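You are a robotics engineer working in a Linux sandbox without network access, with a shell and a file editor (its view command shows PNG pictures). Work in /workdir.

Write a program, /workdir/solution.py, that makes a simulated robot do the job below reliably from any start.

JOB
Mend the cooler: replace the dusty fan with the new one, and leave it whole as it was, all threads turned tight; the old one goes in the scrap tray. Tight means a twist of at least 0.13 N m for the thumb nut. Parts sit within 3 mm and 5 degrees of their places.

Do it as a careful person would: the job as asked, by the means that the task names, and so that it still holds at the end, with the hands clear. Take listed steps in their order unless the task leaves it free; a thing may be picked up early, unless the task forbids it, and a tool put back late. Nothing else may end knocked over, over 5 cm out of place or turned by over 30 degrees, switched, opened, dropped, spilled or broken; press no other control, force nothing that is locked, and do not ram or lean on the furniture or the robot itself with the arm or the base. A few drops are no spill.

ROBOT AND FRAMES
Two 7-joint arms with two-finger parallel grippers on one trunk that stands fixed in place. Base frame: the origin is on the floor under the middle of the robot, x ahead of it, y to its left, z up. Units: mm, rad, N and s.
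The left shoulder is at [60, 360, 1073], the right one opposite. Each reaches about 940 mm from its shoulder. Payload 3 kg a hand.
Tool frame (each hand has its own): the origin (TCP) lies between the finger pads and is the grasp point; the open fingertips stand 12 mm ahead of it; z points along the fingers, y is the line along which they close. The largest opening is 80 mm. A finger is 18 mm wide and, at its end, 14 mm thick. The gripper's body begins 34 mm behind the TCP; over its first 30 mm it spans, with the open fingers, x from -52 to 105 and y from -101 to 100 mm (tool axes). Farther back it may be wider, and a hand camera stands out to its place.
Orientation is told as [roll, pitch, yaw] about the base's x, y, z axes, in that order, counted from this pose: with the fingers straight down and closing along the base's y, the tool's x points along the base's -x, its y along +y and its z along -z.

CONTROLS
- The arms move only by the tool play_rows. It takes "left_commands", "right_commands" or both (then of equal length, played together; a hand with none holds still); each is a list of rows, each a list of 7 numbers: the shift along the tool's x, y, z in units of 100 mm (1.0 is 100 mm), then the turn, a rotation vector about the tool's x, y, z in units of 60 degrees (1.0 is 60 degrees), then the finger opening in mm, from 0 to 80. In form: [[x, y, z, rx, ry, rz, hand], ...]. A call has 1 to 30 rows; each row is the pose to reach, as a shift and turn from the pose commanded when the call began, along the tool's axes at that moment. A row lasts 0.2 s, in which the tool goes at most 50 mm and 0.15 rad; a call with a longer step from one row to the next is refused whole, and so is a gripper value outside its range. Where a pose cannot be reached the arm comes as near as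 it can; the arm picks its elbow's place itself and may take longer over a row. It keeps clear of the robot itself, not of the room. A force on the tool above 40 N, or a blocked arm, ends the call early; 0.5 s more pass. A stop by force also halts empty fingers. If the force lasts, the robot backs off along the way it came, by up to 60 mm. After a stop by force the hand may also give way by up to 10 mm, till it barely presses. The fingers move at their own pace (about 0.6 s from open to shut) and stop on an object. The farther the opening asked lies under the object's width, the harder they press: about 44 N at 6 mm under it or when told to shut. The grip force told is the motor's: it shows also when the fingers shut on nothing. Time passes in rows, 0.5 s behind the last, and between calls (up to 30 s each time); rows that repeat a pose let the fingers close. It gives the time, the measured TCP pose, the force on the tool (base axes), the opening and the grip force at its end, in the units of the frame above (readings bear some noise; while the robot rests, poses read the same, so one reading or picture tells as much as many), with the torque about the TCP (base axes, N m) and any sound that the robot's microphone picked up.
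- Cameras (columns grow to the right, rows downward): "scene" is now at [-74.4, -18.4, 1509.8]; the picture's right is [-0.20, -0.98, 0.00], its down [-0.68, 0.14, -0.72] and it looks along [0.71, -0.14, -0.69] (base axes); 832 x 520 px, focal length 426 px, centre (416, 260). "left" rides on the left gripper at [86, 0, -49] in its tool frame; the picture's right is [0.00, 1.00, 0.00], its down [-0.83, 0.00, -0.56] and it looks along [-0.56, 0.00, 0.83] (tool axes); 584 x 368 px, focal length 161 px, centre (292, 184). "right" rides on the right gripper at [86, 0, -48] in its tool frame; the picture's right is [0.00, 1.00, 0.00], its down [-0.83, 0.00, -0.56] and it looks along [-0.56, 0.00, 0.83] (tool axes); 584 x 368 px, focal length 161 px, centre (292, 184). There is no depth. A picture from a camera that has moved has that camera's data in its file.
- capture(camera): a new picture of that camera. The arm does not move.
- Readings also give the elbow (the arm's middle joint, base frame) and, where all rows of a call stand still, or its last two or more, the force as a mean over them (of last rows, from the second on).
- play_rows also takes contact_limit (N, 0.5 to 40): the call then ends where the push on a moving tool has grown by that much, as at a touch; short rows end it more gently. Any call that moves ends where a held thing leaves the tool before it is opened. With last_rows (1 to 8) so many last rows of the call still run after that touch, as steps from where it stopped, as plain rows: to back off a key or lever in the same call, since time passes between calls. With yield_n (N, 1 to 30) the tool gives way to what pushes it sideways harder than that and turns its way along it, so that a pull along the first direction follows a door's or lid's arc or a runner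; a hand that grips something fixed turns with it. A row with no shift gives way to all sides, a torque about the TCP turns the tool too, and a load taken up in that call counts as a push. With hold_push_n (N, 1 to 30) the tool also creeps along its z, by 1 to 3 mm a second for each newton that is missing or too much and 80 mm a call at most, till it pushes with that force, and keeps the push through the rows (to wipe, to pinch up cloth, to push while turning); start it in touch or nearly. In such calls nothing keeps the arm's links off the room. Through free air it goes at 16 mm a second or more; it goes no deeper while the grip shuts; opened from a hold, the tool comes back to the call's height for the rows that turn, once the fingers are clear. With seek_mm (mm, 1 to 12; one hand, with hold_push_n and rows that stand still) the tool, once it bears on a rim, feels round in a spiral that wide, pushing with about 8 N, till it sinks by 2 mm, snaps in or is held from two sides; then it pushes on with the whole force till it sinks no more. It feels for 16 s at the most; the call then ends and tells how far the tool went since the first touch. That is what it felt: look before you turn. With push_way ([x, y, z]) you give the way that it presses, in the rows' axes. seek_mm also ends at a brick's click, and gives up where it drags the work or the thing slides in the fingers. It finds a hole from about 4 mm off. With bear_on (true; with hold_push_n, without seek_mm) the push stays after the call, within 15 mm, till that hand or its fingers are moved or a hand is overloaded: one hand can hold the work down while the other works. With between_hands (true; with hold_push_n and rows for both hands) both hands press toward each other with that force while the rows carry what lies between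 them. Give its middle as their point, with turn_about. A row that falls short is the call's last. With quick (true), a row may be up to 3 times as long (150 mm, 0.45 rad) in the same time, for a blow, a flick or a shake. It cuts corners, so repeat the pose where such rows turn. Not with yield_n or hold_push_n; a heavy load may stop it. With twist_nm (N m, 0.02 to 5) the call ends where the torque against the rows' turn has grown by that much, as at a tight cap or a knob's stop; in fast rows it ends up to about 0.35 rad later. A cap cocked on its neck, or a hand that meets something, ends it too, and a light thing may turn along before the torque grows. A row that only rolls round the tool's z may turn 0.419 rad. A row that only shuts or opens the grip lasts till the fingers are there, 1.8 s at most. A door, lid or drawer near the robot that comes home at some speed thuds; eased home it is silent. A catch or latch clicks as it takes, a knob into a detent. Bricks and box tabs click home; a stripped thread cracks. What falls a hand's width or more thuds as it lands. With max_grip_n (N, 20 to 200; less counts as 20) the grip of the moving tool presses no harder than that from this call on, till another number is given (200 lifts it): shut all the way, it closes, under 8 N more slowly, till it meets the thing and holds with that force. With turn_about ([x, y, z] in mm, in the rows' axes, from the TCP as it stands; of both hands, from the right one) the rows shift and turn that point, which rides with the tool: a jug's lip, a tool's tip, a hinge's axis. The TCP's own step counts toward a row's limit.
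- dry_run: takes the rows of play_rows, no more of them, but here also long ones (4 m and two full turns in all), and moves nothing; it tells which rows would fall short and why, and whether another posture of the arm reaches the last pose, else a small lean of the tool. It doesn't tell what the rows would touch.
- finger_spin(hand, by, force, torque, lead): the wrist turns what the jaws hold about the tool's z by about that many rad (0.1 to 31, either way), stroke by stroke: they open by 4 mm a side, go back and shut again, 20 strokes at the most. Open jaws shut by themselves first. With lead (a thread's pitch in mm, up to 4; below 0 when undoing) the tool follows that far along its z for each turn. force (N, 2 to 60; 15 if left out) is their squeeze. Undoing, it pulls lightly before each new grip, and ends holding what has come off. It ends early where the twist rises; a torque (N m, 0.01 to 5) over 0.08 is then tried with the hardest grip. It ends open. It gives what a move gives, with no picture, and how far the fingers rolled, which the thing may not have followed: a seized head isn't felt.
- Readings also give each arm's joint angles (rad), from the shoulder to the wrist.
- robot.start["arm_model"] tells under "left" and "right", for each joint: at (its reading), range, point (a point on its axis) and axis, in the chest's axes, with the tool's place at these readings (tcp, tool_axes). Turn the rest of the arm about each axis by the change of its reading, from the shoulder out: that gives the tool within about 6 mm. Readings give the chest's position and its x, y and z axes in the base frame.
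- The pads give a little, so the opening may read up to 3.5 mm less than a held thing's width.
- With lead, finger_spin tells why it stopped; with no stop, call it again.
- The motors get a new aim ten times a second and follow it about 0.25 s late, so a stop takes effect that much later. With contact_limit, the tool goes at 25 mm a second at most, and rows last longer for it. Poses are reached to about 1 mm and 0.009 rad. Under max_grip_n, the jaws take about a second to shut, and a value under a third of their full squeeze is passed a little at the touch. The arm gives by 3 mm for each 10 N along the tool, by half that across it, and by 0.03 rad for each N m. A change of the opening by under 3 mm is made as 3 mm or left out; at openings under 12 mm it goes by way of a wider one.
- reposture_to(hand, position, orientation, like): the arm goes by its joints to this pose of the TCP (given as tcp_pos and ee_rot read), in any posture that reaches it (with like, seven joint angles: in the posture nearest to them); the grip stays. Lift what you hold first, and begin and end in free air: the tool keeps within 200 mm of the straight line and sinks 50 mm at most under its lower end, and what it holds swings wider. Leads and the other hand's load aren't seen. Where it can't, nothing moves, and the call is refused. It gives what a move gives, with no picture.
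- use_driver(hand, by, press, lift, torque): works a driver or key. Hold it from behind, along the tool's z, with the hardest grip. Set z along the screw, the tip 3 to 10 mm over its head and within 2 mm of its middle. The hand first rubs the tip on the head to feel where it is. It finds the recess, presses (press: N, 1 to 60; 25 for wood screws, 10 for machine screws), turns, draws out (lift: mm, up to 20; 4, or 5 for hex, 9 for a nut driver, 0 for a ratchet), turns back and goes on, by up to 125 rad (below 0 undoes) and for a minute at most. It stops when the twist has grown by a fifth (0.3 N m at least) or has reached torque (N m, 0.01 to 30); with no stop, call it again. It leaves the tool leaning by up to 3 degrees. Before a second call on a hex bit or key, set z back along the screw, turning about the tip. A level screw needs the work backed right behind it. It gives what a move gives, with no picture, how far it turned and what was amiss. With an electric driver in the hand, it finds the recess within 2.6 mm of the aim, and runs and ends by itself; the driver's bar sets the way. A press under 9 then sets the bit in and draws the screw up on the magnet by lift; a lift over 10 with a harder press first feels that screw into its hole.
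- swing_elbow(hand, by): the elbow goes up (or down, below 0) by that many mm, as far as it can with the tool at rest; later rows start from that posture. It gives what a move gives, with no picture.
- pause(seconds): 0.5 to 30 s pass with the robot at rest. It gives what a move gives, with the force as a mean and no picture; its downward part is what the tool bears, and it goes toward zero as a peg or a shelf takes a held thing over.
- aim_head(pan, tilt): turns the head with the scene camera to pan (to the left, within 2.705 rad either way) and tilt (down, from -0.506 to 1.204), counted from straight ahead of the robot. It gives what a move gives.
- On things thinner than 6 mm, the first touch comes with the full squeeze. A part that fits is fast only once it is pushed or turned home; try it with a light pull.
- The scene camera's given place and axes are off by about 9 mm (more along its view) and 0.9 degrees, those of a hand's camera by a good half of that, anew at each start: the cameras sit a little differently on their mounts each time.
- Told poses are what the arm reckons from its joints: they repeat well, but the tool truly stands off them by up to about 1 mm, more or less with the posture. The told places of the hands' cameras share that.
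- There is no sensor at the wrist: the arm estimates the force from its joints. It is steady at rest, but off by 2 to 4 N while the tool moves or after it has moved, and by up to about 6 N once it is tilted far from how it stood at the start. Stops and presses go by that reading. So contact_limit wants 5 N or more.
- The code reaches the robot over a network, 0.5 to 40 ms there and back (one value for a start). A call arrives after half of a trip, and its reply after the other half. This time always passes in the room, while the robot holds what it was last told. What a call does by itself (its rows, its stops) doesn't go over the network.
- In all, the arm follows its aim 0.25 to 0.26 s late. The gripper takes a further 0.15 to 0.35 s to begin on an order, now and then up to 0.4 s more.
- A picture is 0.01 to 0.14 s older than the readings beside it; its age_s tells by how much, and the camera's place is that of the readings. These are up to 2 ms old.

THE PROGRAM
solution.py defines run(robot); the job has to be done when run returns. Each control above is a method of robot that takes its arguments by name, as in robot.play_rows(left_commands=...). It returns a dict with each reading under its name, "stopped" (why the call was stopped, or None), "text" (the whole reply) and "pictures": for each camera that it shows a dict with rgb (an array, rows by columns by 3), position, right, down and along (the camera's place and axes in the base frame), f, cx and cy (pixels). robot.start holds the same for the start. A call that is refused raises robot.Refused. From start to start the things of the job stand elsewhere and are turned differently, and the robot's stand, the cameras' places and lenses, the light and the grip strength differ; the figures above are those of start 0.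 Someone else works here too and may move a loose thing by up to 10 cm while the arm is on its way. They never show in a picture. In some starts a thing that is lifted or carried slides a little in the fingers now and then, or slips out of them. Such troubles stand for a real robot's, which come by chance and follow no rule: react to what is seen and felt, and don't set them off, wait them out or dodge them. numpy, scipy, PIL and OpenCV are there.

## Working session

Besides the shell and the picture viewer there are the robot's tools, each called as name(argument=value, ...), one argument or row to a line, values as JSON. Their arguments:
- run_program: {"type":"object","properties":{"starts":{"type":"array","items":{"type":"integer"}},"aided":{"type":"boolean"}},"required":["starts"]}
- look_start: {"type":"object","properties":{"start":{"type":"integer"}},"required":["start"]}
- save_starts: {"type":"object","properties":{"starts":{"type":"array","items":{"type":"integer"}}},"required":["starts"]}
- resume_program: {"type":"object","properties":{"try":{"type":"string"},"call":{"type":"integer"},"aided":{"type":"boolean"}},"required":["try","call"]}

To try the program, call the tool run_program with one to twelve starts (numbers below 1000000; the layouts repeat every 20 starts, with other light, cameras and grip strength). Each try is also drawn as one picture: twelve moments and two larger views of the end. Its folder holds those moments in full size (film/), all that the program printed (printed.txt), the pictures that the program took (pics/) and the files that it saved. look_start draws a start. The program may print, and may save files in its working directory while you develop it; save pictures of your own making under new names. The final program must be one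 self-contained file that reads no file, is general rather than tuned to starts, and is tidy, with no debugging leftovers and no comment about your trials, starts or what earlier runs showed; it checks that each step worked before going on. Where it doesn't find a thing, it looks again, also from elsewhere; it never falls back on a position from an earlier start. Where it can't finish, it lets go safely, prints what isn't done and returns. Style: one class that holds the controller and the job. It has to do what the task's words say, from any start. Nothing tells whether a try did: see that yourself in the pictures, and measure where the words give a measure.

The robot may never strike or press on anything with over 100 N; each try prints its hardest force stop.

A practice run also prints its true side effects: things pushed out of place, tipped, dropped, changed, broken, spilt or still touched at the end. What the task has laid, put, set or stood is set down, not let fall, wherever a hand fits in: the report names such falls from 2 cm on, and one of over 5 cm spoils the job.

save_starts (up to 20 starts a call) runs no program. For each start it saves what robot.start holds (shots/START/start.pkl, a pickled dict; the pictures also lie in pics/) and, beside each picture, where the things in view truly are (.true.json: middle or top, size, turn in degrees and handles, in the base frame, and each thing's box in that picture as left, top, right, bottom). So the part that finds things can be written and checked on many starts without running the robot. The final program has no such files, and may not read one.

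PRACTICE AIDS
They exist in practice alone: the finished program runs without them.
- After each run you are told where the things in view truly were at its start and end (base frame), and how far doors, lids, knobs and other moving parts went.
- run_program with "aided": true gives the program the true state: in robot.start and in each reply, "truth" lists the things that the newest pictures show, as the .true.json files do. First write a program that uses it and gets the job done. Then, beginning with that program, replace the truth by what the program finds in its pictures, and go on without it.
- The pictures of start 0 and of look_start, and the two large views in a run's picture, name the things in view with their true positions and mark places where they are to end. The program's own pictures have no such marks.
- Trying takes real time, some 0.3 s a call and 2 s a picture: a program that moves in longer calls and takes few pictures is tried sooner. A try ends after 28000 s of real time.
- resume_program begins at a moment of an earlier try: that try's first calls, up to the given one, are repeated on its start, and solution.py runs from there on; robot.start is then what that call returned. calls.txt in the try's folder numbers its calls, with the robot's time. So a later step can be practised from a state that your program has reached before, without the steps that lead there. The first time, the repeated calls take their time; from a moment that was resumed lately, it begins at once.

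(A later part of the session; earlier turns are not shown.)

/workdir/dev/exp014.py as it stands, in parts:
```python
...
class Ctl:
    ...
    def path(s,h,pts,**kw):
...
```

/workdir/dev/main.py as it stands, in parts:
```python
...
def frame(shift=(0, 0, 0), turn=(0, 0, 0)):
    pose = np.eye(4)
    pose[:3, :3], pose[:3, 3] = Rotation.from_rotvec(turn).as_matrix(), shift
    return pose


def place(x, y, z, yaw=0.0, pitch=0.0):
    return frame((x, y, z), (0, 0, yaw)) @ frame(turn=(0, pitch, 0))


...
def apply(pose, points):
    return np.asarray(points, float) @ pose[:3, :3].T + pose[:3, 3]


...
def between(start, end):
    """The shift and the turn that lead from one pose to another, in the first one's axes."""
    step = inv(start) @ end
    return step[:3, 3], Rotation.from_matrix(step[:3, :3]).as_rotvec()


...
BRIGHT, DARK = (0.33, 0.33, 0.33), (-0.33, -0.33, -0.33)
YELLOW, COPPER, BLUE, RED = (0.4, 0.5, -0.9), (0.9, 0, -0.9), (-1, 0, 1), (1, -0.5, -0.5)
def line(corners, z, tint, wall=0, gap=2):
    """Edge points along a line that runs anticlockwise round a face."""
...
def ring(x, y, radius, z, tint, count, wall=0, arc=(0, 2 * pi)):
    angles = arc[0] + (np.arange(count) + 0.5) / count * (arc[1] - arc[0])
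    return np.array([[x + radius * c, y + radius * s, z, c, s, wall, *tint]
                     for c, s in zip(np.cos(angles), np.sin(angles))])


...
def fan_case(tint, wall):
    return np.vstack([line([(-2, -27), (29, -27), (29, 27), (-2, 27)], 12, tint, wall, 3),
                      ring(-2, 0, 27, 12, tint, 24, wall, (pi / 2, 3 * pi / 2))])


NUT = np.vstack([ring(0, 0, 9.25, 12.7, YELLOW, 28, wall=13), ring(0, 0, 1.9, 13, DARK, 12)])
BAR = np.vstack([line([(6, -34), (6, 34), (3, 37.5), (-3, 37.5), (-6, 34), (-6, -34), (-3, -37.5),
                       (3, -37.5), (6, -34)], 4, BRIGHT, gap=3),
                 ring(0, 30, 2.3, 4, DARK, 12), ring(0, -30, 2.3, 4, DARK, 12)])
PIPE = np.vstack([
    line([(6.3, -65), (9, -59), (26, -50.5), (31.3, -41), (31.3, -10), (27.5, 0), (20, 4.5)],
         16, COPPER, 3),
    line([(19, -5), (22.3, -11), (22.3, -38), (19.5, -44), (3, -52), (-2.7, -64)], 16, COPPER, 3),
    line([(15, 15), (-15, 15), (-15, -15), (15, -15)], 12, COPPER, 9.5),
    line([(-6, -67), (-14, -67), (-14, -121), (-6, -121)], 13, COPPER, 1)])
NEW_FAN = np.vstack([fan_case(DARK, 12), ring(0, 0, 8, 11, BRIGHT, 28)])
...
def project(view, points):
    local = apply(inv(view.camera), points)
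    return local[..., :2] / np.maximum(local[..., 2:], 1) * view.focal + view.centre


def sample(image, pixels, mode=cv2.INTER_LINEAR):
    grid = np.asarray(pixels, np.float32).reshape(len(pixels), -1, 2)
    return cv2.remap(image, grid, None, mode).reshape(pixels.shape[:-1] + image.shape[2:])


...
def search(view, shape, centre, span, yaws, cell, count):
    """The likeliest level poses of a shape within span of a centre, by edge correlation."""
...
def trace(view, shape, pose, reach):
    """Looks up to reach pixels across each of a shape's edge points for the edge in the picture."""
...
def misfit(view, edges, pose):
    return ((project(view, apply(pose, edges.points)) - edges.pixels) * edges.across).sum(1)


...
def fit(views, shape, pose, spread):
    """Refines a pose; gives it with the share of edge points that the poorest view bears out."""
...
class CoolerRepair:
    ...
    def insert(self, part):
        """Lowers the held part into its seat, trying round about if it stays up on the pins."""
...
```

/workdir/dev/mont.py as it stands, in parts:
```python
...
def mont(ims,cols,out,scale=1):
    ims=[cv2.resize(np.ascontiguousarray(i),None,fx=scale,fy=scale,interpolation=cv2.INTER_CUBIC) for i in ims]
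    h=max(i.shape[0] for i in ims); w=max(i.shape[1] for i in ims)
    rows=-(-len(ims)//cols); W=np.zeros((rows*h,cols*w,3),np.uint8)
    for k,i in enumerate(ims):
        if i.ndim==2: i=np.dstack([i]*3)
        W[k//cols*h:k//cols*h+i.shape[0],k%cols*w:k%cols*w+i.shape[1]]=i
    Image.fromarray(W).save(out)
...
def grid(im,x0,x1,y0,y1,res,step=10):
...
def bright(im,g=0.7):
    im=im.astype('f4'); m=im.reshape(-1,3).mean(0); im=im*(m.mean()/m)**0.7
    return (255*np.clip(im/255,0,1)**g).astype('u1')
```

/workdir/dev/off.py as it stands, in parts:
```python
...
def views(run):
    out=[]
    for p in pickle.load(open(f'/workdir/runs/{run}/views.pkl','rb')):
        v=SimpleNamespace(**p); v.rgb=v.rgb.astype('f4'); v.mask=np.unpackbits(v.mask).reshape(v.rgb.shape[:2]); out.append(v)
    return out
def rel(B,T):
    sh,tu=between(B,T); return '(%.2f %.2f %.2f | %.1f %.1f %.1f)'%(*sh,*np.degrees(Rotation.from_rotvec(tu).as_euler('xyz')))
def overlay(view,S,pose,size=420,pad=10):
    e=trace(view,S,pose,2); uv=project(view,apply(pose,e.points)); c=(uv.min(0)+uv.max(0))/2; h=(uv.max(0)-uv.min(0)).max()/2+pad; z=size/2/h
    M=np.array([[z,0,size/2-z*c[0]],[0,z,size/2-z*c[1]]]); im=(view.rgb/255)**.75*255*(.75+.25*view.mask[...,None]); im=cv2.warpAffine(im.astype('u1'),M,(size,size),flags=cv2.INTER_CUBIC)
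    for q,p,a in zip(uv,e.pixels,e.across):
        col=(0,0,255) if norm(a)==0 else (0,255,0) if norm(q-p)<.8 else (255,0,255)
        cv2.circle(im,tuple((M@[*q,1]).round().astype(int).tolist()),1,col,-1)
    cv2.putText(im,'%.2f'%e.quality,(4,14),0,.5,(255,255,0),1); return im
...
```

```bash
cd /workdir; cat > /tmp/t4.py <<'E'
import sys; sys.path.insert(0,'/workdir/dev')
from off import *
V=views('015_start0'); B=V[20].board; ims=[]
for ids,S,p in (((49,50),NEW_FAN,(-36,-94,14)),((91,92),NEW_FAN,(-36,-94,14)),((61,62),BAR,(.5,0,30)),((58,59),BAR,(-150.7,-118.8,0)),((70,71),NUT,(-159.4,-30.7,0)),((75,76),NUT,(0,-30,34)),((73,74),NUT,(0,-30,38.3)),((83,84),NUT,(0,30,34)),((46,47),NEW_FAN,(-72.4,139.4,-1.2,np.radians(-131.3))),((89,90),PIPE,(0,0.4,14))):
    ims+=[overlay(V[i],S,B@place(*p),360) for i in ids]
mont(ims,4,'v/a.png',1)
E
python /tmp/t4.py
```

```text
(no output)
```

View /workdir/v/a.png

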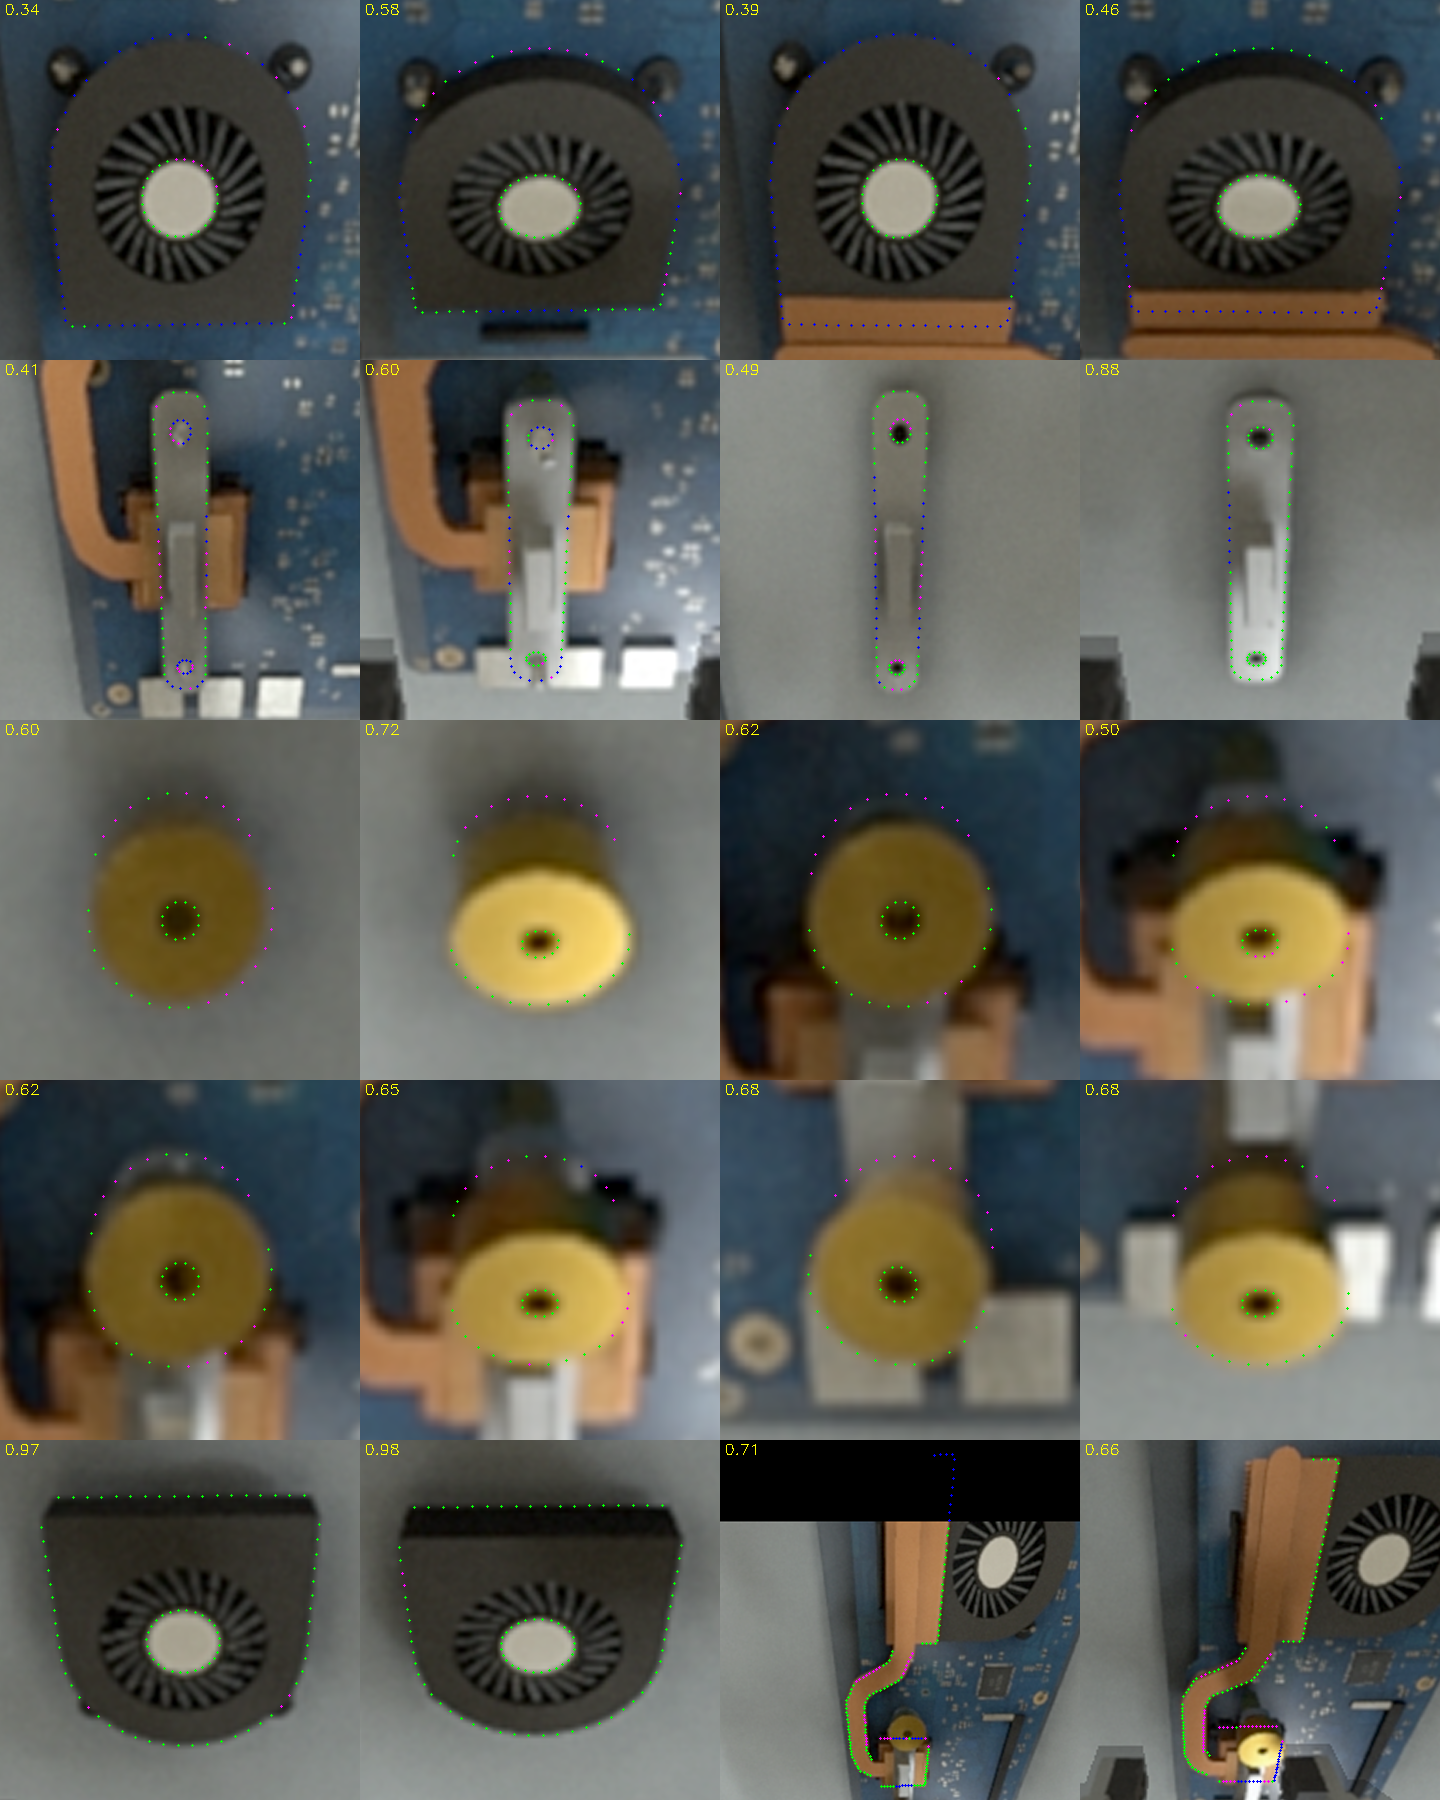

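```bash
cd /workdir; cat >> dev/off.py <<'E'
import re,glob
def locates(run):
    """(name, views, pose) for each locate of a run that ended"""
    V=views(run); out=[]; name=None
    for l in open(f'/workdir/runs/{run}/log.txt'):
        m=re.search(r'> locate (.*) t=',l)
        if m: name=m[1].replace('left ','').replace('right ','')
        m=re.search(r'fit \[(\d+), (\d+)\]',l)
        if m: ids=[int(m[1]),int(m[2])]
        m=re.search(r"< locate  \('\((.*?)\)'",l)
        if m:
            x=[float(a) for a in m[1].replace('|','').split()]; B=V[ids[0]].board
            out.append(SimpleNamespace(run=run,name=name,ids=ids,views=[V[i] for i in ids],x=x,B=B,pose=B@frame(x[:3],Rotation.from_euler('xyz',x[3:],degrees=True).as_rotvec())))
    return out
def offsets(L,S,groups,reach=2):
    """mean outward offset (mm) and z offset of groups of points"""
    from scipy.optimize import least_squares
    rows=[]
    for l in L:
        for v in l.views:
            e=trace(v,S,l.pose,reach); n=np.c_[S[:,3:5],np.zeros(len(S))]
            d=lambda D: ((project(v,apply(l.pose,e.points+D))-project(v,apply(l.pose,e.points)))*e.across).sum(1)
            rows.append(np.c_[d(n),d(np.array([0,0,1.])),-misfit(v,e,l.pose),norm(e.across,axis=1)])
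    R=np.array(rows)
    for name,g in groups:
        r=R[:,g].reshape(-1,4); k=r[:,3]>0
        if k.sum()<4: print('   ',name,'none'); continue
        r=r[k]; x=least_squares(lambda x:np.r_[r[:,:2]@x-r[:,2],x[1]*.3],[0,0],loss='cauchy',f_scale=.3).x; x1=least_squares(lambda x:r[:,0]*x-r[:,2],[0],loss='cauchy',f_scale=.3).x
        print('   ',name,'found %.2f w %.2f out %.2f | out %.2f z %.2f res %.2f'%(k.mean(),r[:,3].mean(),x1[0],*x,np.median(abs(r[:,:2]@x-r[:,2])/r[:,3])))
E
cat > /tmp/t5.py <<'E'
import sys; sys.path.insert(0,'/workdir/dev')
from off import *
L=[l for s in (0,1,2,13) for l in locates(f'015_start{s}')]
def ev(name,S,zs,spread,sel=lambda l:True,show=False):
    out={}; K=[]
    for l in L:
        if l.name!=name or not sel(l): continue
        z0=min(zs,key=lambda z:abs(z-l.x[2])); P=l.B@place(l.x[0],l.x[1],z0,np.radians(l.x[5]) if z0<10 or 'nut' in name else 0)
        P,q=fit(l.views,S,P,spread); sh,tu=between(l.B,P); out.setdefault(z0,[]).append((q,sh[2]-z0,sh[0]-l.x[0],sh[1]-l.x[1])); K.append(SimpleNamespace(views=l.views,pose=P))
        if show: print('     ',l.run,l.ids,rel(l.B,P),round(q,2))
    for z,o in out.items(): o=np.array(o); print('  z',z,len(o),'q mean %.2f min %.2f'%(o[:,0].mean(),o[:,0].min()),'dz %.2f sd %.2f max %.2f'%(o[:,1].mean(),o[:,1].std(),abs(o[:,1]).max()),'dxy',o[:,2:].mean(0))
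    return K
if __name__=='__main__':
  for tint in ((.4,.5,-.9),(.6,.7,-.9),(.3,.9,-.8),(0,1.2,-.8),(.5,.8,-.7)):
    print(tint); S=np.vstack([ring(0,0,9,13,tint,28),ring(0,0,1.7,13,DARK,12)])
    K=ev('thumb nut',S,(0,34,38.3),(5,5,2,.002,.002,1e-4)); offsets(K,S,[('rim',slice(0,28)),('hole',slice(28,40))])
  for tint in (DARK,(.3,-.3,-1),(.5,0,-1.1)):
    print(tint); S=np.vstack([fan_case(tint,12),ring(0,0,8,11,BRIGHT,28),ring(0,0,18.2,11.8,DARK,24)])
    K=ev('new fan',S,(0,14),(5,5,2,.002,.002,.1)); offsets(K,S,[('s1',slice(0,10)),('flat',slice(10,28)),('s2',slice(28,38)),('arc',slice(38,62)),('hub',slice(62,90)),('inlet',slice(90,None))])
E
python /tmp/t5.py
```

```text
(0.4, 0.5, -0.9)
  z 34 19 q mean 0.77 min 0.65 dz 0.02 sd 0.49 max 1.22 dxy [ 0.03 -0.28]
  z 0 14 q mean 0.87 min 0.82 dz -0.30 sd 0.25 max 0.86 dxy [ 0.05 -0.22]
  z 38.3 7 q mean 0.76 min 0.65 dz -0.04 sd 0.36 max 0.55 dxy [ 0.05 -0.19]
    rim found 1.00 w 0.94 out 0.00 | out 0.05 z -0.26 res 0.29
    hole found 1.00 w 1.00 out 0.05 | out 0.05 z 0.21 res 0.15
(0.6, 0.7, -0.9)
  z 34 19 q mean 0.89 min 0.82 dz 0.01 sd 0.48 max 1.19 dxy [ 0.03 -0.27]
  z 0 14 q mean 0.90 min 0.85 dz -0.31 sd 0.26 max 0.84 dxy [ 0.05 -0.21]
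  z 38.3 7 q mean 0.89 min 0.82 dz -0.09 sd 0.30 max 0.56 dxy [ 0.05 -0.16]
    rim found 1.00 w 0.96 out 0.01 | out 0.04 z -0.20 res 0.27
    hole found 1.00 w 1.00 out 0.06 | out 0.05 z 0.21 res 0.15
(0.3, 0.9, -0.8)
  z 34 19 q mean 0.92 min 0.85 dz 0.03 sd 0.48 max 1.19 dxy [ 0.03 -0.27]
  z 0 14 q mean 0.91 min 0.85 dz -0.31 sd 0.26 max 0.82 dxy [ 0.05 -0.21]
  z 38.3 7 q mean 0.91 min 0.85 dz -0.07 sd 0.28 max 0.55 dxy [ 0.05 -0.18]
    rim found 1.00 w 0.94 out 0.01 | out 0.03 z -0.19 res 0.26
    hole found 1.00 w 1.00 out 0.05 | out 0.05 z 0.20 res 0.15
(0, 1.2, -0.8)
  z 34 19 q mean 0.93 min 0.85 dz 0.04 sd 0.48 max 1.17 dxy [ 0.04 -0.28]
  z 0 14 q mean 0.91 min 0.85 dz -0.31 sd 0.26 max 0.82 dxy [ 0.05 -0.21]
  z 38.3 7 q mean 0.95 min 0.90 dz -0.07 sd 0.30 max 0.59 dxy [ 0.05 -0.17]
    rim found 1.00 w 0.93 out 0.00 | out 0.02 z -0.19 res 0.26
    hole found 1.00 w 1.00 out 0.05 | out 0.05 z 0.19 res 0.15
(0.5, 0.8, -0.7)
  z 34 19 q mean 0.94 min 0.88 dz 0.06 sd 0.48 max 1.15 dxy [ 0.04 -0.29]
  z 0 14 q mean 0.96 min 0.90 dz -0.31 sd 0.27 max 0.79 dxy [ 0.05 -0.21]
  z 38.3 7 q mean 0.94 min 0.90 dz -0.03 sd 0.30 max 0.53 dxy [ 0.05 -0.19]
    rim found 1.00 w 0.93 out 0.01 | out 0.02 z -0.15 res 0.24
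    hole found 1.00 w 1.00 out 0.05 | out 0.05 z 0.18 res 0.15
(-0.33, -0.33, -0.33)
  z 0 3 q mean 0.84 min 0.76 dz -0.66 sd 0.33 max 1.08 dxy [-0.02 -0.01]
  z 14 5 q mean 0.56 min 0.53 dz -0.02 sd 0.10 max 0.18 dxy [-0.06 -0.  ]
    s1 found 0.62 w 0.83 out -0.05 | out 0.03 z -0.31 res 0.13
    flat found 0.58 w 0.82 out 0.04 | out -0.05 z -0.27 res 0.19
    s2 found 0.74 w 0.73 out -0.08 | out 0.08 z -0.54 res 0.19
    arc found 0.77 w 0.87 out -0.14 | out -0.11 z -0.09 res 0.13
    hub found 1.00 w 1.00 out -0.13 | out -0.13 z 0.13 res 0.13
    inlet found 0.94 w 0.91 out 0.11 | out 0.09 z 0.06 res 0.19
(0.3, -0.3, -1)
  z 0 3 q mean 0.84 min 0.77 dz -0.65 sd 0.32 max 1.07 dxy [-0.02 -0.01]
  z 14 5 q mean 0.78 min 0.68 dz -0.10 sd 0.11 max 0.27 dxy [-0.06 -0.04]
    s1 found 0.94 w 0.79 out -0.05 | out 0.06 z -0.46 res 0.16
    flat found 0.75 w 0.90 out -0.01 | out -0.03 z -0.22 res 0.18
    s2 found 0.99 w 0.85 out -0.08 | out 0.06 z -0.48 res 0.17
    arc found 0.93 w 0.87 out -0.12 | out -0.10 z -0.09 res 0.17
    hub found 1.00 w 1.00 out -0.13 | out -0.13 z 0.17 res 0.13
    inlet found 0.95 w 0.91 out 0.12 | out 0.10 z 0.11 res 0.19
(0.5, 0, -1.1)
  z 0 3 q mean 0.84 min 0.76 dz -0.68 sd 0.31 max 1.09 dxy [-0.03  0.01]
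  z 14 5 q mean 0.83 min 0.72 dz -0.09 sd 0.11 max 0.28 dxy [-0.05 -0.05]
    s1 found 0.97 w 0.80 out -0.04 | out 0.09 z -0.54 res 0.17
    flat found 0.74 w 0.92 out -0.02 | out -0.02 z -0.21 res 0.17
    s2 found 0.99 w 0.82 out -0.07 | out 0.08 z -0.51 res 0.17
    arc found 0.93 w 0.88 out -0.11 | out -0.08 z -0.10 res 0.15
    hub found 1.00 w 1.00 out -0.13 | out -0.13 z 0.17 res 0.13
    inlet found 0.95 w 0.91 out 0.12 | out 0.09 z 0.12 res 0.20
```

```bash
cd /workdir; for s in 2 13; do echo == $s; sed -n '/> put_on new/,$p' runs/015_start$s/log.txt | grep -e '> insert' -e '< insert' -e '< feel_down' -e '< tighten' -e '> turn_nut' -e 'rose' | cut -c1-130 | awk '{$1=$1};1' | head -90; grep -c spin runs/015_start$s/log.txt; done; grep '< calibrate' runs/015_start*/log.txt
```

```text
== 2
> insert new fan t=445
< feel_down -0.62 ('(-28.7 -93.5 29.1 | 0.1 0.3 -179.9)', [-1.3, 1.7, 1.0], 53.0)
< insert True
> insert heat pipe t=484
< feel_down 0.54 ('(27.5 -25.7 35.7 | 0.3 -0.5 90.1)', [0.4, 0.4, 1.9], 8.2)
< insert True
> insert clamp bar t=516
< feel_down 0.70 ('(-0.2 0.4 48.1 | -0.0 -0.2 89.9)', [1.0, 1.7, 1.4], 4.9)
< insert True
> insert clamp bar t=540
< feel_down 13.82 ('(0.1 -0.2 61.3 | -0.0 0.1 90.1)', [-1.0, 2.5, 0.6], 4.8)
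< feel_down 14.02 ('(1.5 0.4 61.5 | -0.2 0.0 89.4)', [-1.4, 2.1, 1.4], 4.8)
< feel_down 13.92 ('(1.3 0.9 61.4 | -0.2 0.0 90.5)', [0.3, 2.9, 1.8], 4.8)
< feel_down 14.02 ('(-0.9 1.3 61.5 | 0.3 0.1 89.9)', [-0.1, 0.7, 0.7], 4.8)
< feel_down 13.82 ('(-0.9 0.5 61.3 | -0.2 -0.1 89.9)', [0.1, 2.6, 1.0], 4.8)
< feel_down 1.92 ('(-0.7 -1.7 49.4 | -0.2 -0.1 89.9)', [0.8, 2.3, 1.5], 4.8)
< insert True
> insert clamp bar t=587
< feel_down 1.98 ('(0.1 -1.9 49.4 | 0.1 -0.2 90.2)', [-0.2, 1.1, 1.1], 4.8)
< insert True
> insert clamp bar t=607
< feel_down 15.02 ('(0.1 0.2 62.6 | -0.2 0.3 90.1)', [-1.5, 2.4, 1.0], 4.8)
< feel_down 15.02 ('(1.0 -0.1 62.6 | -0.2 0.4 89.7)', [-0.1, 2.1, -0.1], 4.8)
< feel_down 14.82 ('(0.5 1.0 62.4 | 0.2 0.2 90.1)', [-2.1, 1.9, -0.4], 4.8)
< feel_down 14.92 ('(-0.3 1.2 62.5 | -0.4 0.0 89.5)', [0.0, 2.7, 1.0], 4.8)
< feel_down 14.92 ('(-1.3 -0.4 62.5 | -0.1 0.1 90.1)', [0.3, 1.7, 1.1], 4.8)
< feel_down 2.82 ('(-0.7 -1.7 50.4 | -0.1 0.2 90.1)', [1.0, 2.3, 1.1], 4.8)
< insert True
> insert clamp bar t=666
< feel_down 1.95 ('(0.5 -0.7 49.8 | 0.0 -0.3 90.2)', [0.3, 1.3, 1.0], 4.8)
< insert True
> insert clamp bar t=686
< feel_down 14.27 ('(0.3 1.0 61.3 | -0.1 0.2 89.8)', [-0.1, 3.2, 2.6], 4.8)
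< feel_down 14.27 ('(1.6 1.0 61.3 | 0.2 0.2 90.1)', [-0.4, 2.4, 0.9], 4.8)
< feel_down 14.67 ('(1.3 1.7 61.7 | -0.3 0.2 90.1)', [-0.4, 3.3, 0.8], 4.8)
< feel_down 14.47 ('(-0.3 1.5 61.5 | -0.3 0.3 89.9)', [0.3, 2.3, 2.5], 4.8)
< feel_down 14.47 ('(-1.3 0.7 61.5 | -0.2 0.3 89.9)', [0.8, 2.9, 0.6], 4.8)
< feel_down 2.57 ('(-0.5 -1.0 49.6 | 0.2 0.1 89.9)', [-0.5, 2.4, 0.8], 4.8)
< insert True
> insert clamp bar t=745
< feel_down 14.68 ('(0.4 1.0 61.9 | 0.3 -0.1 89.9)', [1.1, 0.5, -1.2], 4.8)
< feel_down 14.68 ('(1.9 0.3 61.9 | 0.3 -0.2 89.9)', [0.9, 2.4, 0.9], 4.8)
< feel_down 14.68 ('(0.8 1.0 61.9 | 0.0 -0.2 89.7)', [-1.1, 3.6, 0.2], 4.8)
< feel_down 14.78 ('(-0.8 0.7 62.0 | -0.1 -0.1 90.2)', [-1.1, 1.7, 0.5], 4.8)
< feel_down 14.58 ('(-1.2 0.8 61.8 | 0.0 0.0 90.3)', [-0.7, 2.1, 0.5], 4.8)
< feel_down 2.88 ('(-0.2 -1.3 50.1 | 0.0 0.1 89.8)', [0.3, 2.5, 0.3], 4.8)
< insert True
> insert clamp bar t=790
< feel_down 14.65 ('(0.3 0.0 62.0 | -0.1 0.0 89.8)', [-0.2, 3.0, 0.5], 4.8)
< feel_down 14.75 ('(1.5 -0.1 62.1 | -0.1 0.0 89.8)', [-0.2, 2.8, 0.8], 4.8)
< feel_down 14.75 ('(0.5 0.7 62.1 | 0.0 0.0 89.8)', [-0.5, 2.9, 1.1], 4.8)
< feel_down 14.75 ('(-0.2 0.7 62.1 | -0.1 0.0 89.8)', [-0.6, 1.8, 0.5], 4.8)
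< feel_down 14.85 ('(-1.1 -0.1 62.2 | 0.2 0.0 89.8)', [-0.5, 0.9, 1.3], 4.8)
< feel_down 2.85 ('(-0.6 -1.5 50.2 | 0.1 0.0 89.9)', [0.1, 0.9, 0.7], 4.8)
< insert True
> insert right thumb nut t=844
< feel_down 0.19 ('(-0.1 -30.1 52.7 | -0.3 -0.1 89.7)', [-0.1, 2.5, -0.1], 16.7)
< insert True
> turn_nut right thumb nut -1 25 t=863
spin 0.18 the twist at the wrist rose to the torque asked for [-0.002, -0.009, 1.569] 27.9 ['fingers rolled: 0.995']
< tighten True
> insert left thumb nut t=1023
< feel_down -0.23 ('(-0.1 29.7 51.9 | -0.1 0.0 90.2)', [1.3, 1.2, 0.9], 16.7)
< insert True
> turn_nut left thumb nut -1 25 t=1042
spin 0.18 the twist at the wrist rose to the torque asked for [-0.002, -0.007, 1.655] 27.9 ['fingers rolled: 0.384']
< tighten True
12
== 13
> insert new fan t=434
< feel_down 0.12 ('(-27.5 -93.8 29.1 | 0.1 0.0 -179.7)', [0.4, 0.0, 1.9], 53.0)
< insert True
> insert heat pipe t=470
< feel_down 1.32 ('(26.8 -26.0 36.1 | 0.3 0.1 89.8)', [0.4, 0.7, 3.0], 8.2)
< insert True
> insert clamp bar t=502
< feel_down 1.10 ('(-0.3 -0.3 48.6 | 0.0 -0.1 89.9)', [-0.1, 0.7, 1.7], 4.6)
< insert True
> insert clamp bar t=522
< feel_down 14.13 ('(0.5 0.4 61.5 | 0.4 -0.1 90.1)', [-0.9, -1.4, 1.5], 4.6)
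< feel_down 13.63 ('(1.2 -0.6 61.0 | -0.1 0.1 90.0)', [0.9, -0.5, 2.1], 4.6)
< feel_down 14.13 ('(1.4 1.2 61.5 | -0.1 0.1 90.0)', [0.2, 0.3, 1.3], 4.6)
< feel_down 14.03 ('(-0.8 1.3 61.4 | -0.1 0.1 90.1)', [0.8, -0.8, 1.3], 4.6)
< feel_down 14.13 ('(-1.4 0.9 61.5 | 0.0 0.1 90.1)', [0.4, -0.1, 0.6], 4.6)
< feel_down 1.93 ('(-0.2 -1.8 49.3 | 0.0 0.1 89.5)', [0.4, 0.0, 1.9], 4.6)
< insert True
> insert clamp bar t=568
< feel_down 1.57 ('(0.4 0.1 48.8 | -0.1 -0.1 90.2)', [1.2, -1.0, 1.5], 4.6)
< insert True
> insert clamp bar t=585
< feel_down 2.12 ('(-0.4 -0.9 49.8 | 0.0 0.0 89.7)', [2.1, -1.8, 2.4], 4.6)
< insert True
> insert clamp bar t=618
< feel_down 1.82 ('(-0.2 -1.5 50.0 | 0.0 0.1 89.8)', [0.2, -0.2, 0.8], 4.6)
< insert True
> insert clamp bar t=639
< feel_down 13.43 ('(0.4 0.1 60.8 | 0.3 0.0 90.2)', [0.2, -1.6, 1.1], 4.6)
< feel_down 14.03 ('(1.3 0.5 61.4 | 0.3 0.0 89.7)', [0.9, -0.3, 1.5], 4.6)
< feel_down 13.93 ('(1.0 1.8 61.3 | -0.1 -0.2 90.1)', [0.0, -2.2, 1.6], 4.6)
< feel_down 13.93 ('(-1.3 1.7 61.3 | 0.0 0.1 89.8)', [0.7, -0.3, 1.3], 4.6)
< feel_down 14.03 ('(-1.5 1.0 61.4 | 0.0 0.1 89.8)', [0.8, -0.1, 1.5], 4.6)
< feel_down 2.23 ('(-0.1 -0.5 49.6 | -0.2 0.1 89.7)', [-0.3, -0.6, 1.6], 4.6)
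< insert True
> insert clamp bar t=684
< feel_down 1.42 ('(-0.0 -0.2 48.8 | -0.1 0.2 89.7)', [1.0, 0.0, 1.5], 4.6)
< insert True
> insert clamp bar t=705
< feel_down 14.47 ('(-0.2 0.2 61.5 | 0.3 0.0 89.7)', [0.3, -1.8, 2.7], 4.6)
< feel_down 13.97 ('(1.3 -1.0 61.0 | -0.2 0.1 90.2)', [-0.3, 0.1, 1.6], 4.6)
< feel_down 14.47 ('(0.8 1.4 61.5 | -0.2 0.1 90.3)', [0.9, 0.5, 2.0], 4.6)
< feel_down 14.47 ('(-1.1 1.1 61.5 | 0.3 0.0 90.1)', [0.4, -1.4, 1.2], 4.6)
< feel_down 14.47 ('(-1.2 0.5 61.5 | 0.3 0.0 89.7)', [-0.1, -0.5, 1.1], 4.6)
< feel_down 2.67 ('(-0.4 -1.4 49.7 | 0.0 -0.2 89.9)', [0.0, -0.2, 1.1], 4.6)
< insert True
> insert clamp bar t=752
< feel_down 14.04 ('(0.2 0.7 62.1 | -0.0 -0.1 89.7)', [0.6, -0.6, 1.1], 4.6)
< feel_down 14.04 ('(1.5 0.9 62.1 | 0.0 0.0 90.2)', [0.6, -1.9, 2.6], 4.6)
< feel_down 13.84 ('(0.6 2.0 61.9 | 0.0 0.0 90.2)', [0.1, 0.5, 1.0], 4.6)
< feel_down 14.04 ('(-1.1 1.2 62.1 | 0.0 0.0 89.7)', [-0.8, -0.5, 2.6], 4.6)
< feel_down 14.04 ('(-1.6 0.7 62.1 | 0.0 0.0 89.8)', [0.9, 0.0, 1.5], 4.6)
< feel_down 13.64 ('(-1.4 -0.6 61.7 | -0.1 0.0 90.2)', [0.9, -1.4, 1.2], 4.6)
< feel_down 2.04 ('(0.8 -0.9 50.1 | 0.1 0.5 90.2)', [0.2, -0.9, 2.3], 4.6)
< insert True
> insert right thumb nut t=814
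< feel_down -0.37 ('(0.2 -29.8 53.0 | 0.0 0.0 89.9)', [-0.5, -0.6, 0.2], 16.6)
< insert True
> turn_nut right thumb nut -1 27 t=832
spin 0.18 the twist at the wrist rose to the torque asked for [0.0, 0.0, 1.674] 28.0 ['fingers rolled: 0.838']
< tighten True
> insert left thumb nut t=986
< feel_down 0.41 ('(0.2 30.2 53.3 | 0.1 0.2 89.9)', [-0.3, -0.2, 1.6], 17.0)
< insert True
> turn_nut left thumb nut -1 28 t=1005
spin 0.18 the twist at the wrist rose to the torque asked for [0.002, 0.002, 1.906] 28.0 ['fingers rolled: 0.209']
< tighten True
8
runs/015_start0/log.txt: < calibrate  (array([789.99, -77.62, 740.45]), np.float64(0.0004), array([ -5.4 ,   5.44, -13.2 ]), array([-0.81, -0.34,  1.13]))
runs/015_start1/log.txt: < calibrate  (array([540.41, -78.28, 741.21]), np.float64(-0.0019), array([-3.87,  1.8 , -3.54]), array([0.07, 0.36, 0.7 ]))
runs/015_start13/log.txt: < calibrate  (array([488.72, -77.01, 740.99]), np.float64(0.0012), array([-2.93, -2.17, -4.07]), array([ 0.36,  0.14, -0.67]))
runs/015_start2/log.txt: < calibrate  (array([590.42, -77.75, 741.46]), np.float64(-0.0009), array([ 3.58, -1.09, -4.07]), array([0.5 , 0.01, 1.39]))
```

```bash
cd /workdir; cat > /tmp/t6.py <<'E'
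import sys; sys.path.insert(0,'/tmp')
from t5 import *
def bar(tint,wall,L=37.5):
    return np.vstack([line([(6,-L+3),(6,L-3)],4,tint,wall,3),line([(-6,L-3),(-6,-L+3)],4,tint,wall,3),line([(5.3,L-1.5),(3,L),(-3,L),(-5.3,L-1.5)],4,tint,wall,1.5),line([(-5.3,-L+1.5),(-3,-L),(3,-L),(5.3,-L+1.5)],4,tint,wall,1.5)])
for tint in (BRIGHT,(0,.6,.4),(.2,.8,0),(0,0,1)):
  for wall in (0,4):
    print(tint,wall); S=bar(tint,wall)
    K=ev('clamp bar',S,(0,30),(5,5,2,.002,.002,.1),lambda l:l.x[2]>20); offsets(K,S,[('sides',slice(0,46)),('e1',slice(46,54)),('e2',slice(54,62))])
S=np.vstack([bar((.5,.5,.5),0),ring(0,30,2.2,4,DARK,16),ring(0,-30,2.2,4,DARK,16)])
K=ev('clamp bar',S,(0,30),(5,5,2,.002,.002,.1),lambda l:l.x[2]<20,True); offsets(K,S,[('sides',slice(0,46)),('e1',slice(46,54)),('e2',slice(54,62)),('h1',slice(62,78)),('h2',slice(78,None))])
E
python /tmp/t6.py
```

```text
(0.33, 0.33, 0.33) 0
  z 30 29 q mean 0.57 min 0.42 dz 1.79 sd 0.60 max 3.11 dxy [0.03 0.71]
    sides found 0.75 w 0.86 out 0.21 | out 0.25 z -0.64 res 0.19
    e1 found 0.45 w 0.72 out 0.44 | out 1.01 z -0.75 res 0.36
    e2 found 1.00 w 0.99 out 0.01 | out -0.07 z -1.10 res 0.15
(0.33, 0.33, 0.33) 4
  z 30 29 q mean 0.59 min 0.50 dz 4.05 sd 0.47 max 4.94 dxy [0.02 0.78]
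    sides found 0.69 w 0.87 out 0.08 | out 0.15 z -1.10 res 0.17
    e1 found 0.45 w 0.71 out -0.88 | out -1.76 z 1.30 res 0.36
    e2 found 1.00 w 0.99 out -0.02 | out -0.01 z 0.02 res 0.11
(0, 0.6, 0.4) 0
  z 30 29 q mean 0.62 min 0.52 dz 1.76 sd 0.58 max 3.05 dxy [0.02 0.71]
    sides found 0.81 w 0.86 out 0.20 | out 0.23 z -0.47 res 0.20
    e1 found 0.42 w 0.74 out 0.48 | out 1.08 z -0.79 res 0.33
    e2 found 1.00 w 0.99 out 0.01 | out -0.07 z -1.12 res 0.16
(0, 0.6, 0.4) 4
  z 30 29 q mean 0.63 min 0.58 dz 4.01 sd 0.48 max 4.93 dxy [0.02 0.78]
    sides found 0.76 w 0.86 out 0.07 | out 0.13 z -1.01 res 0.18
    e1 found 0.44 w 0.71 out -0.85 | out -1.69 z 1.25 res 0.37
    e2 found 1.00 w 0.99 out -0.02 | out -0.01 z 0.05 res 0.11
(0.2, 0.8, 0) 0
  z 30 29 q mean 0.55 min 0.37 dz 1.82 sd 0.59 max 3.11 dxy [0.03 0.71]
    sides found 0.72 w 0.87 out 0.22 | out 0.25 z -0.68 res 0.19
    e1 found 0.46 w 0.72 out 0.45 | out 1.00 z -0.74 res 0.34
    e2 found 1.00 w 0.99 out 0.01 | out -0.07 z -1.11 res 0.16
(0.2, 0.8, 0) 4
  z 30 29 q mean 0.57 min 0.48 dz 4.05 sd 0.45 max 4.91 dxy [0.02 0.78]
    sides found 0.67 w 0.88 out 0.09 | out 0.15 z -1.11 res 0.16
    e1 found 0.46 w 0.70 out -0.87 | out -1.68 z 1.20 res 0.41
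    e2 found 1.00 w 1.00 out -0.02 | out -0.01 z 0.02 res 0.11
(0, 0, 1) 0
  z 30 29 q mean 0.66 min 0.53 dz 1.96 sd 0.61 max 3.04 dxy [0.01 0.71]
    sides found 0.87 w 0.88 out 0.18 | out 0.20 z -0.34 res 0.20
    e1 found 0.41 w 0.74 out 0.37 | out 0.74 z -0.50 res 0.34
    e2 found 1.00 w 0.97 out 0.01 | out -0.06 z -1.22 res 0.15
(0, 0, 1) 4
  z 30 29 q mean 0.68 min 0.56 dz 3.92 sd 0.60 max 4.91 dxy [0.02 0.78]
    sides found 0.84 w 0.88 out 0.07 | out 0.12 z -0.88 res 0.18
    e1 found 0.44 w 0.71 out -0.82 | out -1.58 z 1.10 res 0.42
    e2 found 1.00 w 0.98 out -0.02 | out -0.01 z 0.06 res 0.11
      015_start0 [27, 28] (-150.76 -118.77 0.12 | 0.3 0.0 0.0) 0.71
      015_start0 [58, 59] (-150.72 -118.72 0.21 | 0.3 0.0 0.0) 0.65
      015_start1 [27, 28] (-150.31 60.91 -0.33 | 0.3 0.0 0.0) 0.79
      015_start2 [33, 34] (-139.57 100.90 0.13 | 0.2 0.0 -0.9) 0.65
      015_start2 [64, 65] (-139.59 101.06 -0.02 | 0.4 0.0 -0.9) 0.64
      015_start13 [30, 31] (70.84 120.04 0.26 | 0.2 0.0 0.0) 0.82
      015_start13 [61, 62] (70.73 120.09 0.25 | 0.3 0.0 0.1) 0.87
  z 0 7 q mean 0.73 min 0.64 dz 0.09 sd 0.19 max 0.33 dxy [0.03 0.13]
    sides found 0.80 w 0.89 out 0.06 | out 0.07 z -0.15 res 0.15
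    e1 found 1.00 w 0.83 out 0.36 | out 0.85 z -0.59 res 0.11
    e2 found 1.00 w 0.97 out 0.18 | out 0.06 z -0.71 res 0.11
    h1 found 1.00 w 1.00 out -0.43 | out -0.42 z -0.21 res 0.14
    h2 found 1.00 w 1.00 out -0.28 | out -0.30 z 0.30 res 0.21
```

```bash
cd /workdir; cat > /tmp/t7.py <<'E'
import sys; sys.path.insert(0,'/workdir/dev')
from off import *
from scipy.optimize import least_squares
L=[]
for s in (0,1,2,13):
    V=views(f'015_start{s}'); B=V[12].board; M=V[12].mount
    for v in V[2:10]: v.camera=v.camera@M
    LL=locates(f'015_start{s}')
    L.append(SimpleNamespace(views=V[2:10]+[v for l in LL[:7] if l.name in('heat pipe','clamp bar') and l.x[2]>10 for v in l.views],pose=B@place(0,0,14)))
outer=[(6.3,-65),(9,-59),(26,-50.5),(31.3,-41),(31.3,-10),(27.5,0),(20,4.5),(15,4.5)]
inner=[(15,-4.5),(19,-5),(22.3,-11),(22.3,-38),(19.5,-44),(3,-52),(-2.7,-64)]
def seg(C,z,w):
    S=[];G=[];n=0
    for a,b in zip(C,C[1:]):
        s=line([a,b],z,COPPER,w); S.append(s); G.append((str((a,b)),slice(n,n+len(s)))); n+=len(s)
    return np.vstack(S),G
for C,z,w in((outer,16,3),(inner,16,3),([(15,15),(-15,15),(-15,-15),(15,-15),(15,-6)],12,9.5),([(-4,-67),(-14,-67),(-14,-121),(-4,-121)],13,1),([(10,-121),(10,-67)],13,13)):
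    S,G=seg(C,z,w); print(z,w); offsets(L,S,G,3)
# mean plan view
for z,nm in((16,'a'),(12,'b')):
    acc=[]
    for l in L:
        for v in l.views:
            d=v.camera[:3,3]-apply(l.pose,(10,-50,0))
            if norm(d[:2])/d[2]<.75:
                X,Y=np.meshgrid(np.arange(40,-25,-.1),np.arange(22,-130,-.1),indexing='ij'); uv=project(v,apply(l.pose,np.stack([X,Y,X*0+z],-1)))
                im=sample(v.rgb,uv,cv2.INTER_CUBIC); m=sample(v.mask,uv,cv2.INTER_NEAREST); acc.append((im*m[...,None],m))
    im=(sum(a for a,_ in acc)/np.maximum(1,sum(m.astype('f4') for _,m in acc))[...,None]).clip(0,255).astype('u1'); print(len(acc))
    from mont import grid
    im=grid(bright(im),-25,40,-130,22,.1,5)
    for C in(outer,inner): cv2.polylines(im,[np.array([((22-y)*10,(40-x)*10) for x,y in C]).astype('i4')],False,(255,0,255))
    if nm=='a': A=im
mont([A,im],1,'v/a.png')
E
python /tmp/t7.py
```

```text
16 3
    ((6.3, -65), (9, -59)) found 0.99 w 0.99 out 0.62 | out 0.62 z 0.01 res 0.29
    ((9, -59), (26, -50.5)) found 1.00 w 0.99 out 0.78 | out 0.78 z 0.05 res 0.27
    ((26, -50.5), (31.3, -41)) found 1.00 w 1.00 out 0.47 | out 0.62 z -0.50 res 0.28
    ((31.3, -41), (31.3, -10)) found 0.99 w 1.00 out 0.14 | out 0.33 z -0.49 res 0.19
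    ((31.3, -10), (27.5, 0)) found 0.93 w 1.00 out 0.38 | out 0.67 z -0.58 res 0.24
    ((27.5, 0), (20, 4.5)) found 0.92 w 1.00 out 0.44 | out 0.47 z -0.07 res 0.29
    ((20, 4.5), (15, 4.5)) found 0.88 w 0.98 out 0.36 | out 0.31 z 0.09 res 0.29
16 3
    ((15, -4.5), (19, -5)) found 0.86 w 0.92 out 0.06 | out 0.17 z 0.24 res 0.32
    ((19, -5), (22.3, -11)) found 0.92 w 0.99 out -0.27 | out -0.23 z 0.11 res 0.35
    ((22.3, -11), (22.3, -38)) found 0.93 w 0.97 out 0.00 | out -0.02 z -0.06 res 0.26
    ((22.3, -38), (19.5, -44)) found 0.98 w 0.95 out -0.04 | out -0.03 z 0.14 res 0.38
    ((19.5, -44), (3, -52)) found 0.99 w 0.98 out -0.14 | out -0.26 z 0.71 res 0.31
    ((3, -52), (-2.7, -64)) found 1.00 w 0.99 out 0.43 | out 0.38 z 1.17 res 0.32
12 9.5
    ((15, 15), (-15, 15)) found 0.63 w 0.91 out 0.35 | out 0.17 z 0.42 res 0.40
    ((-15, 15), (-15, -15)) found 0.89 w 1.00 out 0.13 | out 0.14 z -0.22 res 0.36
    ((-15, -15), (15, -15)) found 0.65 w 0.90 out -0.13 | out -0.29 z -0.44 res 0.93
    ((15, -15), (15, -6)) found 0.84 w 0.96 out 0.38 | out 0.24 z 0.53 res 0.34
13 1
    ((-4, -67), (-14, -67)) found 1.00 w 0.95 out 0.36 | out 0.32 z 0.44 res 0.30
    ((-14, -67), (-14, -121)) found 0.86 w 0.91 out -0.64 | out -0.64 z -0.04 res 0.21
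    ((-14, -121), (-4, -121)) found 0.69 w 0.97 out 0.29 | out 0.16 z 0.34 res 0.23
13 13
    ((10, -121), (10, -67)) found 0.86 w 1.00 out 0.33 | out 0.27 z 0.16 res 0.27
32
32
```

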